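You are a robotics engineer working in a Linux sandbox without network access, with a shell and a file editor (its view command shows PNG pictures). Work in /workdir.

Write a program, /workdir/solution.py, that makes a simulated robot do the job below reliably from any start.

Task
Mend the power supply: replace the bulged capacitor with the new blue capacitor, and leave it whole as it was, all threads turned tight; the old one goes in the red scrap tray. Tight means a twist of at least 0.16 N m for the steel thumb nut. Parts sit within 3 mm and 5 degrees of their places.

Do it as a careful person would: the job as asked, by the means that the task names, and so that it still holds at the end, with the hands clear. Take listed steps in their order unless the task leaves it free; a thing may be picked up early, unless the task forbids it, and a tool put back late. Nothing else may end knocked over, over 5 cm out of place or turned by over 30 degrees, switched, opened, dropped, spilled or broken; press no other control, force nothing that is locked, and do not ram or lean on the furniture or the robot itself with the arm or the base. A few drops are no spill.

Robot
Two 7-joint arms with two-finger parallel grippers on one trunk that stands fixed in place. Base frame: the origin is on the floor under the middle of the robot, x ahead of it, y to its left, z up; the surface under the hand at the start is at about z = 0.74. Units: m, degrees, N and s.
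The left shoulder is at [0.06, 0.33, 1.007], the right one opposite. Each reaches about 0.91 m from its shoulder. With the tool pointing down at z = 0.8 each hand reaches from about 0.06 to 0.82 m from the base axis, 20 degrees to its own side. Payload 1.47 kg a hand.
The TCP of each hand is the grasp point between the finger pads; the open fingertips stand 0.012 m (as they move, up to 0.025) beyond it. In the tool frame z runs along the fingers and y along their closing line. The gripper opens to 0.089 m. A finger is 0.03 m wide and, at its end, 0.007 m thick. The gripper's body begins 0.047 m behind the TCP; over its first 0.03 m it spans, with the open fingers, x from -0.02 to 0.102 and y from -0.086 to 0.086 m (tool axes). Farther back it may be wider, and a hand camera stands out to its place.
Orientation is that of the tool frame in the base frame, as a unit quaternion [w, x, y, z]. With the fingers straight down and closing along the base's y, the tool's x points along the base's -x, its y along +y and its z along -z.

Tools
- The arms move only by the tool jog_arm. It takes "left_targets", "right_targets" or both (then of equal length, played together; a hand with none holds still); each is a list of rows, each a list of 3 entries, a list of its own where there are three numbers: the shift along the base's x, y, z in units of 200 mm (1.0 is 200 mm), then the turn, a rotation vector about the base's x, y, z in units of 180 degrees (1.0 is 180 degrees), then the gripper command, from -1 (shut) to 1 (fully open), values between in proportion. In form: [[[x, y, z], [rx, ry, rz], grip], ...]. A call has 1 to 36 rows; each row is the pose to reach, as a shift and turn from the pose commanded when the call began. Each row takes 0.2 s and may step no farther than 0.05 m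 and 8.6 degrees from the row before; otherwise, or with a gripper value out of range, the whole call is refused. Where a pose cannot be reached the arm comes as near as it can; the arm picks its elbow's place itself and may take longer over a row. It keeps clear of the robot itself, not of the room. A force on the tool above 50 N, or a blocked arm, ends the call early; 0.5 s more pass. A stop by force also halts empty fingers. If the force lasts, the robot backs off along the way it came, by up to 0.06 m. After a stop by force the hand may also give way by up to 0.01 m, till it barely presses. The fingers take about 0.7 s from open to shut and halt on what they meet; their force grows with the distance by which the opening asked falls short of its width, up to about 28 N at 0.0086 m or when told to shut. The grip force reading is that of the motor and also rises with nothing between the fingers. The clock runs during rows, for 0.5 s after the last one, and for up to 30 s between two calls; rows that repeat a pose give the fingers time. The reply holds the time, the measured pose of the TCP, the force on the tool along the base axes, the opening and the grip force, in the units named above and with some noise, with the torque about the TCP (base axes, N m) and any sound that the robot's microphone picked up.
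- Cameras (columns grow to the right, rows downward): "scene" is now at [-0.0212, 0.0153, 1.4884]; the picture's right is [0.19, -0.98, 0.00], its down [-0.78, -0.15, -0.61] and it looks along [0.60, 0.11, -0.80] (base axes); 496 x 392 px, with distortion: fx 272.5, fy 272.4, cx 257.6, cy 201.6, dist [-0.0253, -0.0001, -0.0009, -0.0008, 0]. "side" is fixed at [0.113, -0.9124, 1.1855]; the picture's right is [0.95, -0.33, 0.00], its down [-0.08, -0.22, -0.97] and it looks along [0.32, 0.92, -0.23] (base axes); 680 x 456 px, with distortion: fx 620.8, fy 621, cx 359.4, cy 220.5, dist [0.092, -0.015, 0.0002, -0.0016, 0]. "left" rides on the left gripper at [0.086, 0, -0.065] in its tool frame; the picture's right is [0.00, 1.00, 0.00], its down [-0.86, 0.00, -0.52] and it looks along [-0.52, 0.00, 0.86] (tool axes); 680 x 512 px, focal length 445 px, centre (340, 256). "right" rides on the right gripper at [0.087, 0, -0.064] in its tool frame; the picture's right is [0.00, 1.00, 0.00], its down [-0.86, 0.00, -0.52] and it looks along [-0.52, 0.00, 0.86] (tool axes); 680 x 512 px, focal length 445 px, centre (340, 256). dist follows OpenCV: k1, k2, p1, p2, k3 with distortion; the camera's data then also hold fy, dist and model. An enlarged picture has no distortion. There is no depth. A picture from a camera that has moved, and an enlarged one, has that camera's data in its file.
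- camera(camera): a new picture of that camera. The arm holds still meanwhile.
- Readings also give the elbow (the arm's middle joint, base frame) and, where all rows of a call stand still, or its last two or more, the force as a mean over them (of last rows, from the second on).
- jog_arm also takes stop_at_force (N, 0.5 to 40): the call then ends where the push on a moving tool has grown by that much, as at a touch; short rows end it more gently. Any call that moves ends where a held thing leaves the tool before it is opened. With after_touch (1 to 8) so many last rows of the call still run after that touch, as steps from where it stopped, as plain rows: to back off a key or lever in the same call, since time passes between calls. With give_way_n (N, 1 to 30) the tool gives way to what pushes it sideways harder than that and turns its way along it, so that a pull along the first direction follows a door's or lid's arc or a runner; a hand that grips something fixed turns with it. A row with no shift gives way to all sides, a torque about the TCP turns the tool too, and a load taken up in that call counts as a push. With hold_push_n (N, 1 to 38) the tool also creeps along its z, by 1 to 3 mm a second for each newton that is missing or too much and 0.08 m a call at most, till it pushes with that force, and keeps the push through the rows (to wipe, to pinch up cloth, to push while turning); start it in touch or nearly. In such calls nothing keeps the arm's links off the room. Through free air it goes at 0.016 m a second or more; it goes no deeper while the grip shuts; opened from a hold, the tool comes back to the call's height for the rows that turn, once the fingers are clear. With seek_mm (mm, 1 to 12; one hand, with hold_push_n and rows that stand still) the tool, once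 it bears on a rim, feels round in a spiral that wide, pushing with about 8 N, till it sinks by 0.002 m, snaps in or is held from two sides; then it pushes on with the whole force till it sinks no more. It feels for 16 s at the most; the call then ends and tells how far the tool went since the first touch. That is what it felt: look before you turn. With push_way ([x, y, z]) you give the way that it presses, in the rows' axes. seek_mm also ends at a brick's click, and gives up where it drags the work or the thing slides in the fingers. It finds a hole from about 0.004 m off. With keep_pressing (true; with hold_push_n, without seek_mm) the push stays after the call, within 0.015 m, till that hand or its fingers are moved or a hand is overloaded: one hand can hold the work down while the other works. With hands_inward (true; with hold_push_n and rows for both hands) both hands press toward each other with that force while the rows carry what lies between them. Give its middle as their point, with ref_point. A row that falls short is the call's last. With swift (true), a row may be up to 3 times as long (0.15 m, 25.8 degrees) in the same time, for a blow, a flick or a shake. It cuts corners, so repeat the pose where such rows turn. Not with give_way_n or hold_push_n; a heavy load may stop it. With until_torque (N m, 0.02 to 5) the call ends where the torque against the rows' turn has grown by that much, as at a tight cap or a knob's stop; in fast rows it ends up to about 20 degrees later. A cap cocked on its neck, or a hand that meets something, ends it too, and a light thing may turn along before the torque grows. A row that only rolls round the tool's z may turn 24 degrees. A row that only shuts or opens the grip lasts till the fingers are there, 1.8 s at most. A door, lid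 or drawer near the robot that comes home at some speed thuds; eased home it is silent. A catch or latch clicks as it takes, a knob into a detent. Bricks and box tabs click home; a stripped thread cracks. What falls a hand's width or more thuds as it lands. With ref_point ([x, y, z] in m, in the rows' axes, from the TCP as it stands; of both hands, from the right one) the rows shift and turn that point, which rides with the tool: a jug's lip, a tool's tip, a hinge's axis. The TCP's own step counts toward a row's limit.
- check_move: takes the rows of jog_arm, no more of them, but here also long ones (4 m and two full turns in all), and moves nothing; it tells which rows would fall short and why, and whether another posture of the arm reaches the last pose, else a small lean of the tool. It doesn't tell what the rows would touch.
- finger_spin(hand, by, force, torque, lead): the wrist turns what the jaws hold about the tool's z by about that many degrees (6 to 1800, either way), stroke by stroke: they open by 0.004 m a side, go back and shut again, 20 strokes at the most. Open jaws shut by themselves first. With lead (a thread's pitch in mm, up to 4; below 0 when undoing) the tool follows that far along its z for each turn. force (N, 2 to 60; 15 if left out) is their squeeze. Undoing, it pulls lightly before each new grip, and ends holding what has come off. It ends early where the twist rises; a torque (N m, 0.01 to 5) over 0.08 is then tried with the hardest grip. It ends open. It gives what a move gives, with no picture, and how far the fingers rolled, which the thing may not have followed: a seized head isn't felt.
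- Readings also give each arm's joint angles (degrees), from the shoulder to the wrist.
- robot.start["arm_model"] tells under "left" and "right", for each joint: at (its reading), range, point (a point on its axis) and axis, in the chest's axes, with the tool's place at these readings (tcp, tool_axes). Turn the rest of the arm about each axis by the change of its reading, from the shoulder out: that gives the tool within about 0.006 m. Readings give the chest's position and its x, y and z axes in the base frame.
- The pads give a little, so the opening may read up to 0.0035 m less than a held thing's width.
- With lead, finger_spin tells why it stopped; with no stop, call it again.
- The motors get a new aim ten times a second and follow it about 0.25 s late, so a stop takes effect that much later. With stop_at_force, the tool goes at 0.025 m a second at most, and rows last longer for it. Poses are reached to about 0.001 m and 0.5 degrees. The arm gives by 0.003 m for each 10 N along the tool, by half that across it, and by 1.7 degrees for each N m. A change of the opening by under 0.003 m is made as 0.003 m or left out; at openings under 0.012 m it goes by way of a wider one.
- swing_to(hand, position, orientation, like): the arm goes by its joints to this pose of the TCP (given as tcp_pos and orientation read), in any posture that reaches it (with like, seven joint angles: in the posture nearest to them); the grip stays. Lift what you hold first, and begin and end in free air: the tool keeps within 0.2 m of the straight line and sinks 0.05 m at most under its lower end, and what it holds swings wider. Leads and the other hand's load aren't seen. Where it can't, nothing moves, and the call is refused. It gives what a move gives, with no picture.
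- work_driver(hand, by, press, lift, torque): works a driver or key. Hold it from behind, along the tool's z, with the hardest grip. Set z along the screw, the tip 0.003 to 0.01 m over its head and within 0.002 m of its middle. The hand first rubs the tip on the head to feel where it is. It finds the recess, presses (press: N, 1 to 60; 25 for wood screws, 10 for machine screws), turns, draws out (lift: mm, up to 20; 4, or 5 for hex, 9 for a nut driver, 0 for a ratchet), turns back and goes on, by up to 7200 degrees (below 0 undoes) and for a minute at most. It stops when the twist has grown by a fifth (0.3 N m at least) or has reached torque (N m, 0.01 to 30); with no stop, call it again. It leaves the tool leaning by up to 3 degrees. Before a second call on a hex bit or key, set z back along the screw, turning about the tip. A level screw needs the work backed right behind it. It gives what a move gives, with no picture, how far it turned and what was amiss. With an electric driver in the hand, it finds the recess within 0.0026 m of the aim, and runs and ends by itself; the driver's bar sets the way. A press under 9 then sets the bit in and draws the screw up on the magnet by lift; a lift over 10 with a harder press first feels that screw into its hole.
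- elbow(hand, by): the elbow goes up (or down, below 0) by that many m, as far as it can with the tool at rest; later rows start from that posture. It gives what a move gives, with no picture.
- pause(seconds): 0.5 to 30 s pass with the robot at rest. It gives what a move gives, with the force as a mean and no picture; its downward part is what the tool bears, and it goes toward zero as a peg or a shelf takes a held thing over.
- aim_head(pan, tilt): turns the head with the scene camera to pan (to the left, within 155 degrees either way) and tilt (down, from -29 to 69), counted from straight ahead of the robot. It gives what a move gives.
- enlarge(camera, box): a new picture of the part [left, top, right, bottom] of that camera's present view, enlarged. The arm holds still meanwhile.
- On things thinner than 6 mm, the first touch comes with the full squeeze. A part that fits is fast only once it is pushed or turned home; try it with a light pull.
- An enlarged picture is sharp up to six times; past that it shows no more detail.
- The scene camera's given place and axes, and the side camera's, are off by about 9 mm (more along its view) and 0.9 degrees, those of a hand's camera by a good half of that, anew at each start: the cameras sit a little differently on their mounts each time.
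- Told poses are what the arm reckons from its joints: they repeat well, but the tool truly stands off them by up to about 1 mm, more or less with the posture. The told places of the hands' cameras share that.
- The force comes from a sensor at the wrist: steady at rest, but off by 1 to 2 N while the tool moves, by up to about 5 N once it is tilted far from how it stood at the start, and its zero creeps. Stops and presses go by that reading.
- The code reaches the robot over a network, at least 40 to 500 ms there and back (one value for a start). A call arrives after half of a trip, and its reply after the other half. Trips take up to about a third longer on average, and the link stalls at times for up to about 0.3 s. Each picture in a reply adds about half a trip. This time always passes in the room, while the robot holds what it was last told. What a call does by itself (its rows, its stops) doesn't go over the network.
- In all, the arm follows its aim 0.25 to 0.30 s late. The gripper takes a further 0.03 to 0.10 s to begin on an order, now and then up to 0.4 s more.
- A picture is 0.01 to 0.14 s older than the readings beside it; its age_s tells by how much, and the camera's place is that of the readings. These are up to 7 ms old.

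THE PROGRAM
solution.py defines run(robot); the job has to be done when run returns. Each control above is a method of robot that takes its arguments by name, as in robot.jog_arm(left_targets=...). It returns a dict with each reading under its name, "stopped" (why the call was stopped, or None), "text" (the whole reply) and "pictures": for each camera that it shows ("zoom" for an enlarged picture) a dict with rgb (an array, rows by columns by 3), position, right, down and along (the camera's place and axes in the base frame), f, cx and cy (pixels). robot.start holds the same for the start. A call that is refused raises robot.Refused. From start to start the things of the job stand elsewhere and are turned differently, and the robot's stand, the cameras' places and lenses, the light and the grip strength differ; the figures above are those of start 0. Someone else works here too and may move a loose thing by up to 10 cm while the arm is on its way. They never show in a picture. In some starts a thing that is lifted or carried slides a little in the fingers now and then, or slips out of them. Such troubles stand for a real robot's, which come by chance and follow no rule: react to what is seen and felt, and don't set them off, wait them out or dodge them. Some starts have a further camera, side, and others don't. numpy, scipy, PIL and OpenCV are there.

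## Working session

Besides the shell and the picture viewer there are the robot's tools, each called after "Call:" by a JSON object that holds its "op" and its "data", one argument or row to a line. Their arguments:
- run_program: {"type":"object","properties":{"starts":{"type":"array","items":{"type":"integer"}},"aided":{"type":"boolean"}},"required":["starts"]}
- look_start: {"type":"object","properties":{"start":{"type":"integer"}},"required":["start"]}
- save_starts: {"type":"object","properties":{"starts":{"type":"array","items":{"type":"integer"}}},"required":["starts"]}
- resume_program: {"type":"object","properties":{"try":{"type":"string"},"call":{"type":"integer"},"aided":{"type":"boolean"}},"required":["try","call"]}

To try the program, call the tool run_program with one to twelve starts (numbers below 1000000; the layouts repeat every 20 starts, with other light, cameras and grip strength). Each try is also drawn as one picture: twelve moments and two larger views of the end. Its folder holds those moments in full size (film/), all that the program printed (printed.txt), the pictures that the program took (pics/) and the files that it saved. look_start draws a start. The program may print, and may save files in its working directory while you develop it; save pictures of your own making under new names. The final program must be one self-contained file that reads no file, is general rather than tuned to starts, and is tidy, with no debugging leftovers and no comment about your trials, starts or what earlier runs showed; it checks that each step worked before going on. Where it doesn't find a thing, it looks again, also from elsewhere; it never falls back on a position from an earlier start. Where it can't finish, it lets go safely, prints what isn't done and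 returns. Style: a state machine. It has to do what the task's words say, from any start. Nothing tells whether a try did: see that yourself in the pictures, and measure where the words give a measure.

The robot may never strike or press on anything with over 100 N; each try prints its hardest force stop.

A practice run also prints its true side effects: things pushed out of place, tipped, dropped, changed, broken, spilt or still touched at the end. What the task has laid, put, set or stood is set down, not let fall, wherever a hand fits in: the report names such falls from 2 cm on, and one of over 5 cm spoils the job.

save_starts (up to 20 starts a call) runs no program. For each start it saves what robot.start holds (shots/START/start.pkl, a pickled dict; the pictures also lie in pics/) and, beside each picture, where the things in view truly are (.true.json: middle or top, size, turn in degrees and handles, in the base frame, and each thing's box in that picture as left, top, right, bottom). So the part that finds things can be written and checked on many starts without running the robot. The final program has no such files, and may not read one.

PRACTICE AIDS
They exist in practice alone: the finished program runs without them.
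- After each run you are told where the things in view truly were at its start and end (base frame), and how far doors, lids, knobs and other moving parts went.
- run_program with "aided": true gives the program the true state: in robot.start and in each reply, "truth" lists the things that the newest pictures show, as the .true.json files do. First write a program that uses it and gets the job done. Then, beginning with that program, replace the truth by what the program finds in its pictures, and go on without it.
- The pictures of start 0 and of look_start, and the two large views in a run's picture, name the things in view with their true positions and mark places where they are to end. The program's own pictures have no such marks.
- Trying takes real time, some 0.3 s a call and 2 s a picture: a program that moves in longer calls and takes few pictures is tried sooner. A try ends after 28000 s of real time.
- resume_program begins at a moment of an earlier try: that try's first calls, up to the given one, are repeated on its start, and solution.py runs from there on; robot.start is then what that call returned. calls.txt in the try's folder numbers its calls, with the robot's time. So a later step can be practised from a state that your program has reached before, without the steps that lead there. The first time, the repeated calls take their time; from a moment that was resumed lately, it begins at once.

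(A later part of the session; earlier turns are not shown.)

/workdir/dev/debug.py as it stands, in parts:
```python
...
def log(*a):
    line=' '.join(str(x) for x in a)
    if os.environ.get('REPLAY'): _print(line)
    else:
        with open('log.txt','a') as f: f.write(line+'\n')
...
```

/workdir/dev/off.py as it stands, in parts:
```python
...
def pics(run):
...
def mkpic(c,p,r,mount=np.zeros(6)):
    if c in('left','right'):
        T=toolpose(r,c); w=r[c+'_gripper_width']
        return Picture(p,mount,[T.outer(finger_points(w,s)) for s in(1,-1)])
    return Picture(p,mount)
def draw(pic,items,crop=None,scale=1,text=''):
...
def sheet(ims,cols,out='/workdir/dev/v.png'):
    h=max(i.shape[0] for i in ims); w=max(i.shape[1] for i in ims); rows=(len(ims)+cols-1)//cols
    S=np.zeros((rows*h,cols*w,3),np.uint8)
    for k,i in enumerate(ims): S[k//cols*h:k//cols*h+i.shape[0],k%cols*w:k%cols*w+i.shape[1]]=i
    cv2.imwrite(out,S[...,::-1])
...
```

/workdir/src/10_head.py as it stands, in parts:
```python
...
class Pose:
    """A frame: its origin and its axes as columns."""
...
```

```bash
cd /workdir && head -c 29000 src/60_job.py
```

```text
# ---------------------------------------------------------------- the job

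class State(Enum):
    SURVEY = auto()
    CALIBRATE = auto()
    PLAN = auto()
    SEARCH = auto()
    FETCH = auto()
    PARK = auto()
    UNDO_NUT = auto()
    LIFT_OFF = auto()
    PULL_OLD = auto()
    SCRAP_OLD = auto()
    PLUG_IN = auto()
    PUT_ON = auto()
    START_NUT = auto()
    TIGHTEN = auto()
    INSPECT = auto()
    RECOVER = auto()
    GIVE_UP = auto()
    DONE = auto()


class Repair:
    """The state machine. Each state is a method of the same name that returns the next state or raises Trouble."""
    MOST_TROUBLES, MOST_VISITS = 5, 14

    def __init__(self, robot):
        self.link = Link(robot)
        self.arms = [Arm(self.link, side) for side in ("left", "right")]
        self.bench = Bench(self.arms)
        self.part = self.grip = self.hold = self.scene = None
        self.scrapped = False
        self.troubles, self.visits = Counter(), Counter()

    def run(self, state=State.SURVEY):
        while state is not State.DONE:
            step = state, self.part
            self.visits[step] += 1
            if self.visits[step] > self.MOST_VISITS and state not in (State.PLAN, State.GIVE_UP):
                state = State.GIVE_UP
            try:
                state = getattr(self, state.name.lower())()
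            except Trouble as trouble:
                print(f"{state.name.lower()}: {trouble}")
                self.troubles[step] += 1
                state = State.RECOVER if self.troubles[step] < self.MOST_TROUBLES else State.GIVE_UP

    # ---- moving about

    def use(self, arm):
        """Hand the work to an arm; the other one goes out of the way."""
        if arm is not self.arm:
            self.travel(self.arm.rest_pose)
            self.arm = arm

    def travel(self, goal, opening=None):
        """Go to a pose in free air, no higher than it takes to clear everything with the hand and its load."""
        arm, start = self.arm, self.arm.pose
        arm.opening = arm.opening if opening is None else opening
        points, clutter = hand_points(max(arm.opening, arm.width)), self.bench.clutter(self.hold and self.part)
        if self.hold:
            points = np.vstack([points, self.hold.inner(self.part.points)])
        widest, ends = -math.inf, None
        for z in np.arange(min(start.pos[2], goal.pos[2]), BENCH_Z + 0.37, 0.012):
            corners = [pose if z <= pose.pos[2] else arm.drawn_in(pose.at(z)) for pose in (start, goal)]
            gap = clutter.gap(np.array([pose.outer(points) for pose in arm.route(*corners, step=0.015, swing=6)]))
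            if gap > widest + 0.002:
                widest, ends = gap, corners
            if gap > 0.013:
                break
        swift = {} if self.hold else {"swift": True}
        path = arm.route(*ends, swing=16 if swift else 8)
        if ends[0] is not start:
            path = line(start, ends[0].pos, 0.03) + path
        if ends[1] is not goal:
            path += line(ends[1], goal.pos, 0.025)
        arm.follow(path, **swift)
        if not arm.pose.near(goal, 0.008, 5):
            raise Trouble(f"the {arm.side} arm fell short of its goal")

    def look_at(self, point, height, arm=None, ahead=0.02):
        """Take a hand camera's picture of a point from above."""
        clutter, views = self.bench.clutter(), []
        for viewer, wrist in itertools.product([arm] if arm else self.arms, range(-135, 136, 15)):
            yaw = viewer.easy_yaw(point) + wrist
            wanted = Pose(at_height(point, height) + ahead * heading(yaw), tool_axes(yaw))
            pose = viewer.drawn_in(wanted)
            cost = (min(viewer.strain(pose), 9) / 3 + viewer.way_to(pose) + 20 * flat_distance(pose.pos, wanted.pos)
                    + 300 * max(0.0, 0.015 - clutter.gap(pose.outer(hand_points(JAW_OPEN)))))
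            views.append((cost, viewer, pose))
        _, viewer, pose = min(views, key=lambda view: view[0])
        self.use(viewer)
        self.travel(pose, JAW_OPEN)
        return viewer.look()

    # ---- seeing

    def sight(self, picture, part, around, radius, swing=180, floor=BENCH_Z):
        """The pose of a loose part that rests within radius of a pose, or None."""
        others, sightings = self.bench.clutter(part, self.bench.tray), []
        for lying, shape in enumerate([part.shape, part.lying_shape] if part.lying_shape else [part.shape]):
            guess = part.resting(around.pos, around.yaw, lying, floor)
            pose = picture.scan(shape, guess, radius + CAP_LENGTH * lying, 180 if lying else swing,
                                lambda places: others.gaps(places - UP * 0.002) > -0.008)
            sighting = picture.fit(shape, picture.scan(shape, pose, 0.02, 8) if radius > 0.03 else pose)
            if picture.confirms(shape, sighting):
                sightings.append(sighting)
        return max(sightings, key=lambda sighting: sighting.support).pose if sightings else None

    def locate(self, picture, part, radius=0.13):
        """Look for a loose part where it was, then around there. Tells whether it was found."""
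        pose = self.sight(picture, part, part.pose, 0.02, 12) or self.sight(picture, part, part.pose, radius)
        if pose and part is self.bench.new and not is_lying(pose):
            pose = stripe_pose(picture, pose, True)
        part.pose = pose or part.pose
        return pose is not None

    def measure_hold(self):
        """See how the part sits in the fingers."""
        part, picture = self.part, self.arm.look()
        expected = self.arm.pose @ self.hold.inverse()
        sighting = picture.fit(part.shape, picture.scan(part.shape, expected, 0.012, 3))
        if sighting.support < 0.6:
            raise Trouble(f"the {part.name} does not sit well in the fingers")
        pose = stripe_pose(picture, sighting.pose, False) if part is self.bench.new else sighting.pose
        self.hold = pose.inverse() @ self.arm.pose

    # ---- taking and leaving

    def close_on(self, pose, grip, by_touch=False):
        """Lower the open jaws round the part from above its pose, and shut them."""
        arm, tool, width = self.arm, self.part.tool_pose(pose, grip), self.part.width(pose, grip)
        arm.settle(tool.at(arm.pose.pos[2]), 0.0006)
        growth = (tip_length(width) - tip_length(arm.opening)) * -tool.axes[2, 2] + 0.0005
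        met = arm.feel(tool.pos[2] - (growth + 0.004) * by_touch)
        if met != by_touch or arm.pose.pos[2] > tool.pos[2] + 0.002:
            raise Trouble(f"the fingers did not get down round the {self.part.name}")
        if by_touch:
            arm.rise(growth)
        arm.squeeze(width)
        self.take_over(pose, grip)

    def take_over(self, pose, grip):
        """Note that the jaws hold the part, which they have centred."""
        tool = self.arm.pose
        self.grip, self.hold = grip, pose.moved(-tool.axes[:, 1] * tool.inner(pose.pos)[1] * (not is_lying(pose))).inverse() @ tool
        self.arm.load_width = self.part.width(pose, grip)
        self.part.fitted, self.part.spot = False, self.part.spot if self.part.fitted else None

    def let_go(self):
        """Open the jaws gently and draw the hand back along its fingers."""
        arm = self.arm
        width, self.hold = arm.width, None
        arm.jaws(width + 0.0055)
        arm.jaws(min(width + 0.014, JAW_OPEN))
        pose = arm.pose
        back = line(pose, pose.outer([0, 0, -0.032]), 0.011)
        arm.follow(back + line(back[-1], back[-1].pos + UP * 0.02, 0.02)[1:])

    def set_down(self, spot):
        """Carry the part to a pose and leave it there once it touches."""
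        arm, tool = self.arm, spot @ self.hold
        self.travel(tool.moved(UP * 0.025))
        if not arm.feel(tool.pos[2] - 0.006, gentle=0.012) or arm.pose.pos[2] > tool.pos[2] + 0.006:
            raise Trouble(f"the {self.part.name} did not come to rest where it should")
        self.part.pose = spot
        self.let_go()

    def tug(self, lead_in=()):
        """Pull lightly at what the jaws hold, after the poses of lead_in, and tell whether it is fast."""
        arm, slack = self.arm, self.arm.support
        path = list(lead_in) or [arm.pose]
        arm.follow(path + [path[-1].moved(UP * 0.0018)] * 3)
        return slack - arm.support > 1.8

    def unload(self, free):
        """Rise until the tool bears no more than it did in free air."""
        for _ in range(5):
            if self.arm.support - free < 1:
                break
            self.arm.rise(0.0003 * (self.arm.support - free))

    # ---- states: getting to know the bench

    def survey(self):
        for self.arm in self.arms:
            self.arm.opening = JAW_OPEN
            self.arm.follow(self.arm.route(self.arm.pose, self.arm.rest_pose, swing=16), swift=True)
        bench, cover = self.bench, self.bench.plates[0]
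        for pan in (None, 0, 35, -35):
            if pan is not None:
                self.link.call("aim_head", pan=pan, tilt=50)
            self.scene = Picture(self.link.call("camera", camera="scene")["pictures"]["scene"])
            pose = self.scene.scan(COVER, cover.home.moved([0.5, 0, 0]), 0.4, 180)
            sighting = self.scene.fit(COVER, self.scene.scan(COVER, pose, 0.03, 15), (2, 1.5))
            if self.scene.confirms(COVER, sighting):
                break
        else:
            raise Trouble("the supply does not show")
        facing_away = sighting.pose.axes[:, 1] @ sighting.pose.pos < 0
        bench.supply = Pose.level(at_height(sighting.pose.pos, 0.0), sighting.pose.yaw + 180 * facing_away)
        bench.front = bench_edge(self.scene, bench.supply, -bench.supply.axes[:, 1], (-0.1, 0.4))
        bench.left = bench_edge(self.scene, bench.supply, -bench.supply.axes[:, 0], (-0.15, 0.2))
        middle = bench.supply @ Pose.level([0.05, -0.08, BENCH_Z])
        pixels = self.scene.project(middle.outer(oblong(0.5, 0.44))).clip(0, np.array(self.scene.rgb.shape[1::-1]) - 1)
        box = [int(value) for value in (*pixels.min(axis=0), *pixels.max(axis=0))]
        close = Picture(self.link.call("enlarge", camera="scene", box=box)["pictures"]["zoom"])
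        for part in (bench.tray, bench.block, bench.new):
            part.pose = self.sight(close, part, middle, 0.3) or self.sight(self.scene, part, middle, 0.45)
        return State.CALIBRATE

    def calibrate(self):
        bench = self.bench
        for arm in self.arms[::-1]:
            if arm.supply:
                continue
            self.use(arm)
            near, far = sorted(stud_places(bench.supply, NUT_TOP_Z), key=lambda place: flat_distance(place, arm.shoulder))
            along = min((bench.supply.yaw, bench.supply.yaw + 180), key=lambda yaw: abs(wrap(yaw - arm.easy_yaw(near))))
            self.travel(arm.drawn_in(Pose((near + far) / 2 + UP * 0.115 - 0.025 * heading(along), tool_axes(along))), JAW_OPEN)
            pictures = [arm.look()]
            cover = pictures[0].fit(COVER, pictures[0].scan(COVER, bench.supply @ bench.plates[0].home, 0.06, 8), free_height=True)
            if not pictures[0].confirms(COVER, cover):
                raise Trouble(f"the cover does not show to the {arm.side} hand")
            rough = cover.pose.at(0.0)
            near = min(stud_places(rough, NUT_TOP_Z), key=lambda place: flat_distance(place, near))
            order = 1 if arm.wrist_angle(arm.pose) < 0 else -1
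            for wrist, offset in ((-120, (0, 0, 0.035)), (-60, (0.06, 0.025, 0.04)), (0, (0, 0, 0.035)),
                                  (60, (0.06, -0.025, 0.04)), (120, (0, 0, 0.035))):
                axes = tool_axes(arm.easy_yaw(near) + order * wrist)
                self.travel(arm.drawn_in(Pose(near - axes @ offset, axes)))
                pictures.append(arm.look())
            arm.mount, arm.supply = adjust_mount(pictures, rough)
            for part in (bench.tray, bench.block, bench.new):
                part.pose = part.pose and arm.supply @ bench.supply.inverse() @ part.pose
            bench.supply = arm.supply
        for part in (*bench.nuts, *bench.plates, bench.new):
            bench.assign(part)
        if bench.tray.pose is None:
            self.part = bench.tray
            self.search()
        bench.book_spots()
        return State.PLAN

    def plan(self):
        """Choose the next part and what to do with it."""
        bench = self.bench
        if bench.supply is None:
            return State.SURVEY
        if bench.new.arm is None:
            return State.CALIBRATE
        if not bench.new.fitted:
            steps = [(bench.new, bench.new.pose is None or is_lying(bench.new.pose), State.FETCH),
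                     *((nut, nut.fitted, State.UNDO_NUT) for nut in bench.nuts),
                     *((plate, plate.fitted, State.LIFT_OFF) for plate in bench.plates),
                     (bench.old, bench.old.fitted, State.PULL_OLD),
                     (bench.old, not self.scrapped, State.FETCH),
                     (bench.new, True, State.FETCH)]
        else:
            steps = [*((plate, not plate.fitted, State.FETCH) for plate in bench.plates[::-1]),
                     *(step for nut in bench.nuts[::-1]
                       for step in ((nut, not nut.fitted, State.FETCH), (nut, nut.twist < TIGHT, State.TIGHTEN))),
                     (bench.old, not self.scrapped, State.FETCH),
                     (None, True, State.INSPECT)]
        self.part, _, state = next(step for step in steps if step[1])
        return state

    def search(self):
        """Look for a loose part from above, in widening circles."""
        part, bench = self.part, self.bench
        last = part.pose or bench.supply @ Pose.level([0.05, -0.12, BENCH_Z])
        rings = [last.pos + radius * heading(angle) for radius, step in ((0.17, 60), (0.34, 40)) for angle in range(0, 360, step)]
        for index, place in enumerate([last.pos, *rings]):
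            if index and (bench.inland(place) < -0.02 or bench.supply.inner(place)[1] > 0.18 or place[0] < 0.25):
                continue
            picture = self.look_at(place, BENCH_Z + 0.22, ahead=0.0)
            pose = self.sight(picture, part, Pose.level(place, last.yaw), 0.17)
            if pose:
                part.pose = pose
                return State.PLAN
        raise Trouble(f"the {part.name} is nowhere to be seen")

    # ---- states: handling loose parts

    def fetch(self):
        """Take a part from the bench, with the grip for its next step if there is room and reach for that."""
        part, bench = self.part, self.bench
        if part.pose is None:
            return State.SEARCH
        for looks in range(5):
            clutter = bench.clutter(part)
            useful = bench.best_grip(part, part.pose, bench.useful_grips(part, part.pose), clutter)
            choice = useful or bench.best_grip(part, part.pose, bench.any_grips(part, part.pose), clutter, -0.004)
            if choice is None:
                self.locate(self.look_at(part.pose.pos, BENCH_Z + 0.18), part)
                raise Trouble(f"no hand can get at the {part.name}")
            arm, grip = choice
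            hover = part.tool_pose(part.pose, grip).moved(UP * HOVER)
            opening = part.width(part.pose, grip) + 2 * grip.play
            if looks and arm is self.arm and arm.pose.near(hover, 0.015, 12) and opening == arm.opening:
                break
            self.use(arm)
            self.travel(hover, opening)
            picture = arm.look()
            if not self.locate(picture, part):
                return State.SEARCH
            for other in (bench.tray, bench.block):
                if other.pose and flat_distance(other.pose.pos, part.pose.pos) < 0.13:
                    other.pose = self.sight(picture, other, other.pose, 0.015, 6) or other.pose
        else:
            raise Trouble(f"the {part.name} does not keep its place")
        self.close_on(part.pose, grip, by_touch=is_lying(part.pose) or part.height < 0.01)
        arm.rise(0.03, 0.01)
        if part is bench.old:
            return State.SCRAP_OLD
        if not useful or is_lying(part.pose) or not (part is bench.new or bench.new.fitted):
            return State.PARK
        return State.PLUG_IN if part is bench.new else State.START_NUT if part.shape is NUT else State.PUT_ON

    def park(self):
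        """Set the held part down on the bench; a capacitor held aslant is stood on its plug."""
        part = self.part
        lying = is_lying(self.arm.pose @ self.hold.inverse()) and self.grip.pitch < 45
        spot = self.bench.parking_spot(part, self.arm, self.hold, lying)
        if spot is None:
            raise Trouble(f"there is no room for the {part.name}")
        part.spot = None
        self.set_down(spot)
        return State.PLAN

    # ---- states: taking the supply apart

    def find_nut(self):
        """Hover over the nut on its stud and tell where its top is."""
        nut, arm = self.part, self.part.arm
        self.use(arm)
        home = self.bench.home(nut)
        self.travel(self.nut_tool(home.pos, 0).moved(UP * 0.03), 2 * NUT_RADIUS + 0.012)
        picture = arm.look()
        sighting = picture.fit(NUT, picture.scan(NUT, home, 0.012, 0), free_height=True)
        if not picture.confirms(NUT, sighting) or flat_distance(sighting.pose.pos, home.pos) > 0.003:
            raise Trouble(f"the {nut.name} does not show on its stud")
        if sighting.pose.pos[2] < NUT_TOP_Z + 0.0015:
            return picture.fit(NUT, home).pose.pos
        return at_height(home.pos, sighting.pose.pos[2])

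    def nut_tool(self, top, end):
        """The tool's pose on a nut at one end of a stroke (1: counter-clockwise, -1: clockwise) or in its middle."""
        nut = self.part
        return nut.tool_pose(Pose.level(top, nut.arm.easy_yaw(top) + end * self.bench.sweep(nut)), Grip(0, nut.pitch))

    def wind_to(self, top, end):
        """Open the jaws round the nut and go to an end of the stroke."""
        arm, goal = self.arm, self.nut_tool(top, end)
        arm.opening, arm.load_width, pose = 2 * NUT_RADIUS + 0.012, None, arm.pose
        angle = arm.wrist_angle(goal) - arm.wrist_angle(pose)
        angle += wrap(split_axes(goal.axes)[0] - split_axes(pose.axes)[0] - angle)
        arm.follow([pose] + screw(pose, top, angle, 20, lead=0), swift=True)
        if arm.pose.pos[2] > goal.pos[2] + 0.005:
            arm.settle(goal.at(arm.pose.pos[2]), 0.001)
            if arm.feel(goal.pos[2]):
                raise Trouble(f"the fingers did not get down round the {self.part.name}")
        arm.settle(goal, 0.0007)

    def stroke(self, top, way):
        """The poses of a whole stroke with shut jaws (way 1: undoing, -1: tightening)."""
        self.arm.opening, self.arm.load_width, pose = 0.0, 2 * NUT_RADIUS, self.arm.pose
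        return [pose] + screw(pose, top, way * 2 * self.bench.sweep(self.part), 8.3 if self.part.pitch else 20)

    def undo_nut(self):
        nut, arm, top = self.part, self.part.arm, self.find_nut()
        lead = THREAD_PITCH * self.bench.sweep(nut) / 180
        nut.twist = 0.0
        for _ in range(math.ceil(12 * THREAD_PITCH / lead)):
            self.wind_to(top, -1)
            fast = self.tug(self.stroke(top, 1))
            top = at_height(top, min(top[2] + lead, STUD_TIP_Z + NUT_HEIGHT - 0.002))
            if not fast and not arm.feel(arm.pose.pos[2] + 0.008, force=4):
                rise = arm.pose.pos[2] - self.nut_tool(top, 1).pos[2]
                self.take_over(Pose.level(top + UP * rise, split_axes(arm.pose.axes)[0]), Grip(0, nut.pitch))
                return State.PARK
        raise Trouble(f"the {nut.name} does not come off")

    def lift_off(self):
        plate, arm = self.part, self.part.arm
        self.use(arm)
        home, grip = self.bench.home(plate), self.bench.home_grip(plate)
        self.travel(plate.tool_pose(home, grip).moved(UP * 0.05), plate.width(home, grip) + 2 * grip.play)
        picture = arm.look()
        sighting = picture.fit(plate.shape, picture.scan(plate.shape, home, 0.008, 3))
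        if not picture.confirms(plate.shape, sighting):
            raise Trouble(f"the {plate.name} does not show on the studs")
        self.close_on(sighting.pose, grip)
        arm.rise(STUD_TIP_Z + 0.008 - home.pos[2] + plate.height, 0.004 + plate.height / 15)
        return State.PARK

    def look_at_sockets(self, arm):
        self.use(arm)
        middle = arm.supply.at(CAP_TOP_Z)
        along = min((middle.yaw, middle.yaw + 180), key=lambda yaw: abs(wrap(yaw - arm.easy_yaw(middle.pos))))
        self.travel(arm.drawn_in(Pose(middle.pos + UP * 0.075 + 0.005 * heading(along), tool_axes(along))), JAW_OPEN)
        return arm.look()

    def pull_old(self):
        bench, old = self.bench, self.bench.old
        picture = self.look_at_sockets(bench.plates[-1].arm)
        sockets = [Pose.level([index * SOCKET_PITCH, 0, CAP_TOP_Z], -90) for index in (-1, 0, 1)]
        rim = circle(CAP_RADIUS - 0.0015, -0.001)
        brownness = [picture.share(BROWN, self.arm.supply @ socket, rim) - picture.share(BLUE, self.arm.supply @ socket, rim)
                     for socket in sockets]
        if np.diff(sorted(brownness))[-1] < 0.3:
            raise Trouble("no capacitor stands out as the bulged one")
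        old.home = bench.new.home = sockets[int(np.argmax(brownness))]
        for cap in (old, bench.new):
            bench.assign(cap)
        self.use(old.arm)
        home, grip = bench.home(old), bench.home_grip(old)
        self.travel(old.tool_pose(home, grip).moved(UP * 0.05), 2 * (CAP_RADIUS + grip.play))
        self.close_on(home, grip)
        self.arm.rise(0.025, 0.002)
        return State.SCRAP_OLD

    def scrap_old(self):
        bench, arm, old, tray = self.bench, self.arm, self.bench.old, self.bench.tray
        lying = is_lying(arm.pose @ self.hold.inverse())
        for looks in range(4):
            spots = [old.resting(tray.pose.pos, yaw, lying, BENCH_Z + 0.004) for yaw in range(0, 360, 10)]
            spots = [spot.moved(at_height(spot.axes[:, 2], 0) * CAP_LENGTH / 2) for spot in spots]
            clutter = bench.clutter(old, tray)
            costs = [arm.strain(spot @ self.hold, HOVER) + arm.way_to(spot @ self.hold)
                     + 200 * max(0.0, 0.014 - bench.hand_gap(clutter, spot @ self.hold, arm.width + 0.014)) for spot in spots]
            if min(costs) == math.inf:
                return State.PARK
            spot = spots[int(np.argmin(costs))]
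            hover = (spot @ self.hold).moved(UP * 0.08)
            if looks and flat_distance(arm.pose.pos, hover.pos) < 0.02:
                break
            self.travel(arm.drawn_in(hover))
            if not self.locate(arm.look(), tray):
                raise Trouble("the scrap tray is not where it was")
        self.set_down(spot)
        self.scrapped = True
        return State.PLAN

    # ---- states: putting it together

    def line_up(self, home, rise, gap):
        """Hover by rise over the part's place, see how it sits in the fingers, and line it up by gap over its place."""
        self.travel((home @ self.hold).moved(UP * rise))
        self.measure_hold()
        seat = home @ self.hold
        if rise - gap > 0.02:
            self.arm.settle(seat.moved(UP * rise), 0.0008)
            if self.arm.feel(seat.pos[2] + gap, gentle=0.002):
                raise Trouble(f"the {self.part.name} met something on its way in")
        self.arm.settle(seat.moved(UP * gap))
        return seat

    def plug_in(self):
        cap, arm = self.part, self.arm
        seat = self.line_up(self.bench.home(cap), 0.062, PLUG_LENGTH + 0.003)
        free = arm.support
        arm.feel(seat.pos[2], gentle=0.02)
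        if arm.pose.pos[2] > seat.pos[2] + PLUG_LENGTH - 0.0015:
            arm.follow([arm.pose] * 4, hold_push_n=10, seek_mm=4, push_way=(-UP).tolist())
        for push in (20, 27, 34):
            arm.follow([arm.pose] * 11, hold_push_n=push, push_way=(-UP).tolist())
            self.unload(free)
            if arm.pose.pos[2] < seat.pos[2] + 0.002 and self.tug():
                break
        else:
            raise Trouble("the new capacitor does not click home")
        cap.fitted = True
        self.let_go()
        picture = self.look_at_sockets(arm)
        home = self.bench.home(cap)
        sighting = picture.fit(NEW_CAP, picture.scan(NEW_CAP, home, 0.006, 0))
        print("cap", (sighting.pose.pos - home.pos) * 1000, sighting.support, wrap(stripe_pose(picture, sighting.pose, True).yaw - home.yaw))
        return State.PLAN

    def put_on(self):
        plate, arm = self.part, self.arm
        home = self.bench.home(plate)
        tips = STUD_TIP_Z - home.pos[2] + (0.003 if plate.shape is COVER else plate.height)
        seat = self.line_up(home, STUD_TIP_Z + 0.012 - home.pos[2] + plate.height, tips + 0.003)
        for miss in [np.zeros(3), *(0.0012 * heading(home.yaw + angle) for angle in (0, 180, 90, 270))]:
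            arm.settle(seat.moved(miss + UP * (tips + 0.003)))
            arm.feel(seat.pos[2] - 0.004, gentle=0.04)
            if arm.pose.pos[2] < seat.pos[2] + 0.002:
                break
        else:
            raise Trouble(f"the {plate.name} does not go over the studs")
        plate.fitted = True
        self.let_go()
        picture = arm.look()
        sighting = picture.fit(plate.shape, picture.scan(plate.shape, home, 0.008, 3), free_height=True)
        if not picture.confirms(plate.shape, sighting) or not sighting.pose.near(home, 0.003, 1.5):
            print(f"the {plate.name} does not lie flat")
            return State.LIFT_OFF
        return State.PLAN

    def start_nut(self):
        """Set the nut on its stud and turn it until the thread has caught."""
        nut, arm = self.part, self.arm
        top = at_height(self.bench.home(nut).pos, STUD_TIP_Z + NUT_HEIGHT)
        on_tip = Pose.level(top, arm.easy_yaw(top) + self.bench.sweep(nut) - self.grip.yaw)
        for _ in range(3):
            seat = self.line_up(on_tip, 0.014, 0.003)
            free = arm.support
            arm.feel(seat.pos[2] - 0.008, gentle=0.012)
            if arm.pose.pos[2] > seat.pos[2] - 0.001:
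                arm.follow([arm.pose] * 4, hold_push_n=4, seek_mm=3, push_way=(-UP).tolist())
            arm.follow(self.stroke(top, -1), hold_push_n=3, push_way=(-UP).tolist())
            self.unload(free)
            if self.tug():
                nut.fitted, nut.pose = True, arm.pose @ self.hold.inverse()
                self.hold = None
                return State.TIGHTEN
            arm.rise(0.012)
        raise Trouble(f"the thread of the {nut.name} does not catch")

    def tighten(self):
        nut, arm = self.part, self.part.arm
        top = nut.pose.pos if arm is self.arm and arm.loaded else self.find_nut()
        top = at_height(self.bench.home(nut).pos, top[2])
        lead = THREAD_PITCH * self.bench.sweep(nut) / 180
        firm_strokes = 0
        for _ in range(math.ceil(12 * THREAD_PITCH / lead)):
            self.wind_to(top, 1)
            slack, start = self.twist_about(top), arm.wrist_angle(arm.pose)
            if arm.follow(self.stroke(top, -1), until_torque=0.1):
                firm_strokes += 1
                for _ in range(25):
                    twist = self.twist_about(top) - slack
                    print(f"twist {twist:.3f} at {arm.wrist_angle(arm.pose) - start:.1f}")
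                    nut.twist = max(nut.twist, twist)
                    if nut.twist > TIGHT + 0.1 or arm.wrist_angle(arm.pose) < -self.bench.sweep(nut) - 8:
                        break
                    arm.follow(screw(arm.pose, top, -3, 3))
            top = at_height(top, max(top[2] - lead, NUT_TOP_Z))
            if nut.twist > TIGHT + 0.03 or firm_strokes == 4:
                break
        self.let_go()
        if nut.twist < TIGHT + 0.005:
            nut.twist = 0.0
            raise Trouble(f"the {nut.name} does not get tight")
        return State.PLAN

    def twist_about(self, axis):
        """The counter-clockwise torque on the tool about the vertical through a point."""
        arm = self.arm
        return float((arm.reading("wrist_torque") + np.cross(arm.pose.pos - axis, arm.reading("force")))[2])

    # ---- states: the end, and trouble

    def inspect(self):
        bench = self.bench
        picture = self.look_at(bench.tray.pose.pos, BENCH_Z + 0.18)
        self.locate(picture, bench.tray)
        print("old", self.sight(picture, bench.old, bench.tray.pose, 0.05, floor=BENCH_Z + 0.004))
        self.travel(self.arm.rest_pose, JAW_OPEN)
        print("The supply is mended: " + ", ".join(f"{nut.name} {nut.twist:.2f} N m" for nut in bench.nuts))
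        return State.DONE

    def recover(self):
        """Get the hand free: a part that it still holds goes back on the bench."""
        arm, part = self.arm, self.part
        if self.hold and arm.loaded:
            arm.rise(0.02)
            return State.PARK
        if s
```

```bash
cd /workdir && tail -n 45 src/60_job.py; cat dev/debug.py dev/build.sh dev/off.py dev/m.py; cat runs/014_start1/log.txt; ls runs/014_start1 runs/014_start1/pics
```

```text
        picture = self.look_at(bench.tray.pose.pos, BENCH_Z + 0.18)
        self.locate(picture, bench.tray)
        print("old", self.sight(picture, bench.old, bench.tray.pose, 0.05, floor=BENCH_Z + 0.004))
        self.travel(self.arm.rest_pose, JAW_OPEN)
        print("The supply is mended: " + ", ".join(f"{nut.name} {nut.twist:.2f} N m" for nut in bench.nuts))
        return State.DONE

    def recover(self):
        """Get the hand free: a part that it still holds goes back on the bench."""
        arm, part = self.arm, self.part
        if self.hold and arm.loaded:
            arm.rise(0.02)
            return State.PARK
        if self.hold:
            pose = arm.pose @ self.hold.inverse()
            part.pose = part.resting(pose.pos, pose.yaw)
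            self.hold = None
            arm.jaws(JAW_OPEN / 2)
            return State.SEARCH
        arm.jaws(min(max(arm.opening, arm.width + 0.012), JAW_OPEN))
        if arm.pose.pos[2] < BENCH_Z + 0.18:
            arm.rise(0.04)
        return State.PLAN

    def give_up(self):
        bench = self.bench
        try:
            if self.hold and self.arm.loaded:
                self.arm.feel(BENCH_Z)
                self.let_go()
            self.hold = None
            self.arm.jaws(JAW_OPEN)
            if bench.supply:
                self.travel(self.arm.rest_pose)
        except Trouble as trouble:
            print(f"could not clear the hands: {trouble}")
        undone = [f"the {part.name} is not in its place" for part in (bench.new, *bench.plates, *bench.nuts) if not part.fitted]
        undone += [f"the {nut.name} is not known to be tight" for nut in bench.nuts if nut.twist < TIGHT]
        undone += [] if self.scrapped else ["the bulged capacitor is not in the scrap tray"]
        print("Not done: " + "; ".join(undone or ["the last check"]))
        return State.DONE


def run(robot):
    Repair(robot).run()


# ================= dev only
import pickle, os, traceback, time as _time
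np.set_printoptions(precision=4, suppress=True, linewidth=170)
_N=[0]; _P=[0]; _LOG=[]
def _dump(name,obj):
    if not os.environ.get('REPLAY'):
        with open(name,'ab') as f: pickle.dump(obj,f)
def log(*a):
    line=' '.join(str(x) for x in a)
    if os.environ.get('REPLAY'): _print(line)
    else:
        with open('log.txt','a') as f: f.write(line+'\n')
import builtins
_print=builtins.print
def print(*a):
    log('PRINT',*a)
    if not os.environ.get('REPLAY') and not str(a[0]).startswith('twist '): _print(_N[0],*a)
_call0=Link.call
def _call(self,name,**kw):
    r=_call0(self,name,**kw); _N[0]+=1
    rec={k:v for k,v in r.items() if k!='pictures'}
    rec['pictures']={c:dict(p,rgb=None) for c,p in r.get('pictures',{}).items()}
    for p in r.get('pictures',{}).values(): p['n']=_N[0]
    _dump('rec.pkl',(name,kw,rec))
    if name=='jog_arm':
        h='left' if 'left_targets' in kw else 'right'; rows=kw[h+'_targets']; T=Pose(np.array(r[h+'_tcp_pos']),Rotation.from_quat(np.roll(r[h+'_orientation'],-1)).as_matrix()); y,l=split_axes(T.axes)
        log(f"  {_N[0]} t={r['t']:.1f} {h[0]} n={len(rows)} d={(np.array(rows[-1][0])*200).round(1)} r={np.linalg.norm(rows[-1][1])*180:.1f} {({k:v for k,v in kw.items() if 'targets' not in k and k!='push_way'}) or ''} p={T.pos} y={y:.1f} l={l[:2].round(1)} F={r[h+'_force']} Tz={r[h+'_wrist_torque'][2]} w={r[h+'_gripper_width']} g={r[h+'_gripper_force']} J7={r[h+'_joint angles'][6]:.0f} J4={r[h+'_joint angles'][3]:.0f}", ('STOP '+r['stopped'][:110]) if r.get('stopped') else '', *[l for l in r['text'].split('\n') if l.startswith('heard') or 'short' in l])
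    else: log(f"  {_N[0]} {name} {kw}")
    return r
Link.call=_call
_NAMES={id(v):k for k,v in list(globals().items()) if isinstance(v,Shape)}
_fit0=Picture.fit
def _fit(self,shape,pose,*a,**k):
    s=_fit0(self,shape,pose,*a,**k)
    _dump('fits.pkl',(self.data.get('n'),_NAMES[id(shape)],self.eye,self.axes,s.pose.pos,s.pose.axes,s.support,s.seen))
    log(f"     fit {_NAMES[id(shape)]} pic{self.data.get('n')} {s.pose.pos} yaw={s.pose.yaw:.2f} sup={s.support:.2f} seen={s.seen:.2f} ok={self.confirms(shape,s)}")
    return s
Picture.fit=_fit
def _wrap(name):
    f=getattr(Repair,name)
    def g(self,*a,**k):
        if name!='plan': log(f"== {name} {self.part.name if self.part else ''} (call {_N[0]}, t={self.link.readings['t']:.0f})")
        if name=='plan' and not os.environ.get('REPLAY'):
            os.makedirs('snap',exist_ok=True); robot,scene=self.link.robot,self.scene; rd=self.link.readings; self.link.robot=self.scene=self.link.readings=None
            try: pickle.dump(_freeze(self),open(f'snap/{_N[0]}.pkl','wb'))
            finally: self.link.robot,self.scene,self.link.readings=robot,scene,rd
        return f(self,*a,**k)
    setattr(Repair,name,g)
def _freeze(J):
    B=J.bench; P=lambda p:p and (p.pos,p.axes)
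    return dict(arm=J.arms.index(J.arm),scrapped=J.scrapped,supply=P(B.supply),front=B.front,left=B.left,
        arms=[(a.opening,a.mount,P(a.supply)) for a in J.arms],
        parts=[(P(p.home),P(p.pose),P(p.spot),p.fitted,p.arm and J.arms.index(p.arm),p.pitch,p.twist) for p in B.parts])
def _thaw(J,d):
    B=J.bench; P=lambda p:p and Pose(*p)
    J.arm=J.arms[d['arm']]; J.scrapped=d['scrapped']; B.supply=P(d['supply']); B.front=d['front']; B.left=d['left']
    for a,(o,m,s) in zip(J.arms,d['arms']): a.opening,a.mount,a.supply=o,m,P(s)
    for p,(h,po,sp,f,a,pi,tw) in zip(B.parts,d['parts']): p.home,p.pose,p.spot,p.fitted,p.arm,p.pitch,p.twist=P(h),P(po),P(sp),f,(None if a is None else J.arms[a]),pi,tw
for _s in State:
    if _s is not State.DONE: _wrap(_s.name.lower())
_RESUME=None
def run(robot):
    if 'arm_model' in robot.start: _dump('start.pkl',{k:v for k,v in robot.start.items() if k!='pictures'})
    try:
        if _RESUME:
            import base64
            d,model,n=pickle.loads(base64.b64decode(_RESUME)); robot.start.setdefault('arm_model',model); _N[0]=n
            J=Repair(robot); _thaw(J,d); J.run(State.PLAN)
        else: Repair(robot).run()
    except Exception:
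        print(traceback.format_exc()[-900:])
#!/bin/bash
# build.sh [final | dev | resume RUN CALL]
cd /workdir
cat src/[0-9]*.py > solution.py
[ "$1" = final ] && exit 0
cat dev/debug.py >> solution.py
[ -n "$EXTRA" ] && cat $EXTRA >> solution.py
if [ "$1" = resume ]; then python3 - "$2" "$3" >> solution.py <<'PY'
import sys,pickle,base64
d=pickle.load(open(f'/workdir/runs/{sys.argv[1]}/snap/{sys.argv[2]}.pkl','rb')); m=pickle.load(open('/workdir/shots/0/start.pkl','rb'))['arm_model']
print('_RESUME=%r'%base64.b64encode(pickle.dumps((d,m,int(sys.argv[2])))))
PY
fi
python3 -m py_compile solution.py
# offline helpers
import sys,glob,json,pickle,os,time
import numpy as np, cv2
_src=''.join(open(f).read() for f in sorted(glob.glob('/workdir/src/[0-9]*.py')))
exec(compile(_src,'sol','exec'),globals())
np.set_printoptions(precision=4,suppress=True,linewidth=170)
def recs(run):
    R=[]
    with open(f'{run}/rec.pkl','rb') as f:
        while True:
            try: R.append(pickle.load(f))
            except EOFError: break
    return R
def pics(run):
    "list of (call number, camera, data, reply)"
    out=[]; last=None
    files=[f for f in sorted(glob.glob(f'{run}/pics/*.png')) if not os.path.basename(f).startswith('000')]
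    for i,(n,kw,r) in enumerate(recs(run)):
        if 'left_tcp_pos' in r: last=r
        for c,p in r['pictures'].items():
            f=files[len(out):len(out)+1]; assert not f or f[0].endswith(c+'.png')
            if f:
                p=dict(p); p['rgb']=cv2.imread(f[0])[...,::-1]; out.append((i+1,c,p,dict(last,truth=r.get('truth'))))
    return out
def toolpose(r,side): return Pose(np.array(r[side+'_tcp_pos']),Rotation.from_quat(np.roll(r[side+'_orientation'],-1)).as_matrix())
def mkpic(c,p,r,mount=np.zeros(6)):
    if c in('left','right'):
        T=toolpose(r,c); w=r[c+'_gripper_width']
        return Picture(p,mount,[T.outer(finger_points(w,s)) for s in(1,-1)])
    return Picture(p,mount)
def draw(pic,items,crop=None,scale=1,text=''):
    im=np.ascontiguousarray(pic.data['rgb']).copy()
    im=(im*(0.6+0.4*pic.clear[...,None])).astype(np.uint8)
    o=np.zeros(2)
    if crop is not None:
        c=pic.project(crop[0]); h=crop[1]; o=np.round(c-h)
        im=cv2.warpAffine(im,np.float32([[1,0,-o[0]],[0,1,-o[1]]]),(2*h,2*h))
    im=cv2.resize(im,None,fx=scale,fy=scale,interpolation=cv2.INTER_CUBIC)
    for sh,pose in items:
        pts,_=sh.edges(pose,pic.eye,0.002)
        for u,v in (pic.project(pose.outer(pts))-o+0.5)*scale-0.5:
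            if abs(u)<5000 and abs(v)<5000: cv2.circle(im,(int(u*16),int(v*16)),12,(255,0,255),-1,cv2.LINE_AA,4)
    cv2.putText(im,text,(2,12),0,0.42,(0,0,0),3); cv2.putText(im,text,(2,12),0,0.42,(255,255,0),1)
    return im
def sheet(ims,cols,out='/workdir/dev/v.png'):
    h=max(i.shape[0] for i in ims); w=max(i.shape[1] for i in ims); rows=(len(ims)+cols-1)//cols
    S=np.zeros((rows*h,cols*w,3),np.uint8)
    for k,i in enumerate(ims): S[k//cols*h:k//cols*h+i.shape[0],k%cols*w:k%cols*w+i.shape[1]]=i
    cv2.imwrite(out,S[...,::-1])
def tr(r,key): return [x for x in (r.get('truth') or []) if key in x['name'] and 'centre' in x]
#!/usr/bin/env python3
# montage: m.py out cols scale files...
import sys
from PIL import Image, ImageDraw
out,cols,sc=sys.argv[1],int(sys.argv[2]),float(sys.argv[3]); fs=sys.argv[4:]
ims=[Image.open(f).convert('RGB') for f in fs]
w=int(max(i.size[0] for i in ims)*sc); h=int(max(i.size[1] for i in ims)*sc)
W=Image.new('RGB',(w*cols,h*((len(ims)+cols-1)//cols)))
for k,(f,im) in enumerate(zip(fs,ims)):
    im=im.resize((int(im.size[0]*sc),int(im.size[1]*sc)),Image.LANCZOS)
    d=ImageDraw.Draw(im); t='/'.join(f.split('/')[-3:])[-40:]; d.rectangle([0,0,6*len(t),11],fill=(0,0,0)); d.text((1,0),t,fill=(255,255,0))
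    W.paste(im,((k%cols)*w,(k//cols)*h))
W.save(out)
== survey  (call 0, t=0)
  1 t=3.2 l n=13 d=[-65.5 199.8 -33.4] r=202.1 {'swift': True} p=[0.3302 0.4404 1.0774] y=-157.6 l=[-0.2  0.1] F=[0.1, 0.1, -0.5] Tz=0.01 w=0.0888 g=0.1 J7=18 J4=130 
  2 t=6.5 r n=13 d=[ -35.9 -300.6  -69.2] r=202.2 {'swift': True} p=[ 0.3301 -0.44    1.0765] y=157.7 l=[-0.  -0.1] F=[-0.1, 0.4, 0.5] Tz=0.01 w=0.0888 g=0.1 J7=8 J4=131 
  3 camera {'camera': 'scene'}
     fit COVER pic3 [0.5328 0.0685 0.851 ] yaw=-88.64 sup=0.95 seen=1.00 ok=True
  4 enlarge {'camera': 'scene', 'box': [178, 154, 352, 277]}
     fit TRAY pic4 [0.3431 0.0719 0.768 ] yaw=-55.99 sup=0.69 seen=1.00 ok=True
     fit BLOCK pic4 [ 0.5397 -0.1396  0.758 ] yaw=-89.09 sup=0.90 seen=1.00 ok=True
     fit NEW_CAP pic4 [ 0.5953 -0.1764  0.794 ] yaw=-88.64 sup=0.60 seen=1.00 ok=True
     fit LYING_NEW_CAP pic4 [ 0.5894 -0.1655  0.7535] yaw=-120.03 sup=0.77 seen=1.00 ok=True
== calibrate  (call 4, t=6)
  5 t=16.4 r n=15 d=[202.1 533.5 -96.5] r=113.6 {'swift': True} p=[0.5319 0.0939 0.9804] y=-88.4 l=[-0.2  0.1] F=[0.1, 0.3, 0.2] Tz=0.0 w=0.0888 g=0.0 J7=-45 J4=67 
  6 camera {'camera': 'right'}
     fit COVER pic6 [0.5422 0.0659 0.848 ] yaw=-90.06 sup=0.49 seen=1.00 ok=False
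PRINT calibrate: the cover does not show to the right hand
== recover  (call 6, t=16)
  7 t=17.5 r n=1 d=[0. 0. 0.] r=0.0  p=[0.5318 0.0935 0.9808] y=-88.5 l=[-0.2 -0. ] F=[0.0, 0.2, 0.4] Tz=0.0 w=0.0888 g=0.1 J7=-45 J4=67 
== calibrate  (call 7, t=18)
  8 t=18.3 r n=1 d=[ 0.4 -0.  -0.8] r=0.2 {'swift': True} p=[0.5332 0.0937 0.9796] y=-88.5 l=[-0.2 -0. ] F=[0.0, 0.1, 0.3] Tz=0.0 w=0.0888 g=0.0 J7=-45 J4=67 
  9 camera {'camera': 'right'}
     fit COVER pic9 [0.5423 0.0666 0.8486] yaw=-90.03 sup=0.53 seen=1.00 ok=False
PRINT calibrate: the cover does not show to the right hand
== recover  (call 9, t=18)
  10 t=19.5 r n=1 d=[0. 0. 0.] r=0.0  p=[0.5331 0.0937 0.9797] y=-88.5 l=[-0.2 -0. ] F=[0.0, 0.0, 0.3] Tz=0.0 w=0.0888 g=0.1 J7=-45 J4=67 
== calibrate  (call 10, t=20)
  11 t=20.3 r n=1 d=[-0.9 -0.2  0.3] r=0.2 {'swift': True} p=[0.5318 0.0935 0.9794] y=-88.5 l=[0.2 0. ] F=[-0.1, 0.0, 0.2] Tz=0.0 w=0.0888 g=0.0 J7=-45 J4=68 
  12 camera {'camera': 'right'}
     fit COVER pic12 [0.542  0.0663 0.8486] yaw=-90.07 sup=0.53 seen=1.00 ok=False
PRINT calibrate: the cover does not show to the right hand
== recover  (call 12, t=20)
  13 t=21.5 r n=1 d=[0. 0. 0.] r=0.0  p=[0.5319 0.0936 0.9796] y=-88.5 l=[0.3 0. ] F=[0.0, 0.0, 0.1] Tz=0.0 w=0.0888 g=0.2 J7=-45 J4=68 
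== calibrate  (call 13, t=22)
  14 t=22.3 r n=1 d=[ 0.3 -0.1  0.4] r=0.3 {'swift': True} p=[0.532  0.0936 0.9809] y=-89.0 l=[-0.2 -0. ] F=[0.1, 0.0, -0.1] Tz=0.0 w=0.0888 g=0.0 J7=-44 J4=67 
  15 camera {'camera': 'right'}
     fit COVER pic15 [0.5422 0.0654 0.8477] yaw=-90.07 sup=0.50 seen=1.00 ok=False
PRINT calibrate: the cover does not show to the right hand
== recover  (call 15, t=22)
  16 t=23.4 r n=1 d=[0. 0. 0.] r=0.0  p=[0.5319 0.0936 0.9807] y=-89.0 l=[-0.2 -0. ] F=[0.1, 0.0, 0.1] Tz=0.0 w=0.0888 g=0.0 J7=-44 J4=67 
== calibrate  (call 16, t=23)
  17 t=24.3 r n=1 d=[ 0.3 -0.1 -0.7] r=0.4 {'swift': True} p=[0.532  0.0935 0.9796] y=-88.5 l=[-0.2 -0. ] F=[0.1, -0.1, 0.0] Tz=0.0 w=0.0888 g=0.1 J7=-45 J4=68 
  18 camera {'camera': 'right'}
     fit COVER pic18 [0.5423 0.0651 0.8474] yaw=-90.06 sup=0.52 seen=1.00 ok=False
PRINT calibrate: the cover does not show to the right hand
== give_up  (call 18, t=24)
  19 t=25.4 r n=1 d=[0. 0. 0.] r=0.0  p=[0.532  0.0936 0.9797] y=-88.5 l=[-0.2 -0. ] F=[0.1, 0.0, 0.1] Tz=0.0 w=0.0888 g=0.1 J7=-45 J4=68 
  20 t=29.8 r n=15 d=[-202.  -533.4   97.4] r=113.6 {'swift': True} p=[ 0.3312 -0.4393  1.0771] y=158.1 l=[-0.1 -0.3] F=[-0.1, -0.3, 0.2] Tz=0.01 w=0.0888 g=0.0 J7=8 J4=131 
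PRINT Not done: the new capacitor is not in its place; the left thumb nut is not known to be tight; the right thumb nut is not known to be tight; the bulged capacitor is not in the scrap tray
runs/014_start1:
calls.txt
film
film.png
fits.pkl
log.txt
pics
printed.txt
rec.pkl
snap
solution.py
start.pkl

runs/014_start1/pics:
000_left.json
000_left.png
000_right.json
000_right.png
000_scene.json
000_scene.png
000_side.json
000_side.png
004_scene.json
004_scene.png
005_zoom.json
005_zoom.png
008_right.json
008_right.png
011_right.json
011_right.png
014_right.json
014_right.png
018_right.json
018_right.png
021_right.json
021_right.png
```

```bash
cd /workdir && cat > dev/fits.py <<'E'
# fits.py RUN [call ...] : draw the logged fits on their pictures -> dev/v.png
exec(open('/workdir/dev/off.py').read())
run=sys.argv[1]; want=[int(a) for a in sys.argv[2:] if a.isdigit()]; crop='crop' in sys.argv
F=[]
with open(f'{run}/fits.pkl','rb') as f:
    while True:
        try: F.append(pickle.load(f))
        except EOFError: break
off=0
first=[l for l in open(f'{run}/log.txt') if l.startswith('  ') and l.split()[0].isdigit()][0]; off=int(first.split()[0])-1
ims=[]
for n,c,p,r in pics(run):
    n+=off
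    if want and n not in want: continue
    pic=mkpic(c,p,r); fs=[f for f in F if f[0]==n]
    if fs: pic.eye,pic.axes=fs[-1][2],fs[-1][3]
    items=[(globals()[f[1]],Pose(f[4],f[5])) for f in fs]
    t=f'{n} '+' '.join(f'{f[1]}:{f[6]:.2f}' for f in fs)
    if crop and fs: ims.append(draw(pic,items[-1:],(fs[-1][4],110),2,t))
    else: ims.append(draw(pic,items,None,1 if len(want)!=1 else 1.6,t))
sheet(ims,min(len(ims),4 if crop else 2 if len(ims)<=4 else 3))
E
python3 dev/fits.py runs/014_start1 4 6
```

```text
(no output)
```

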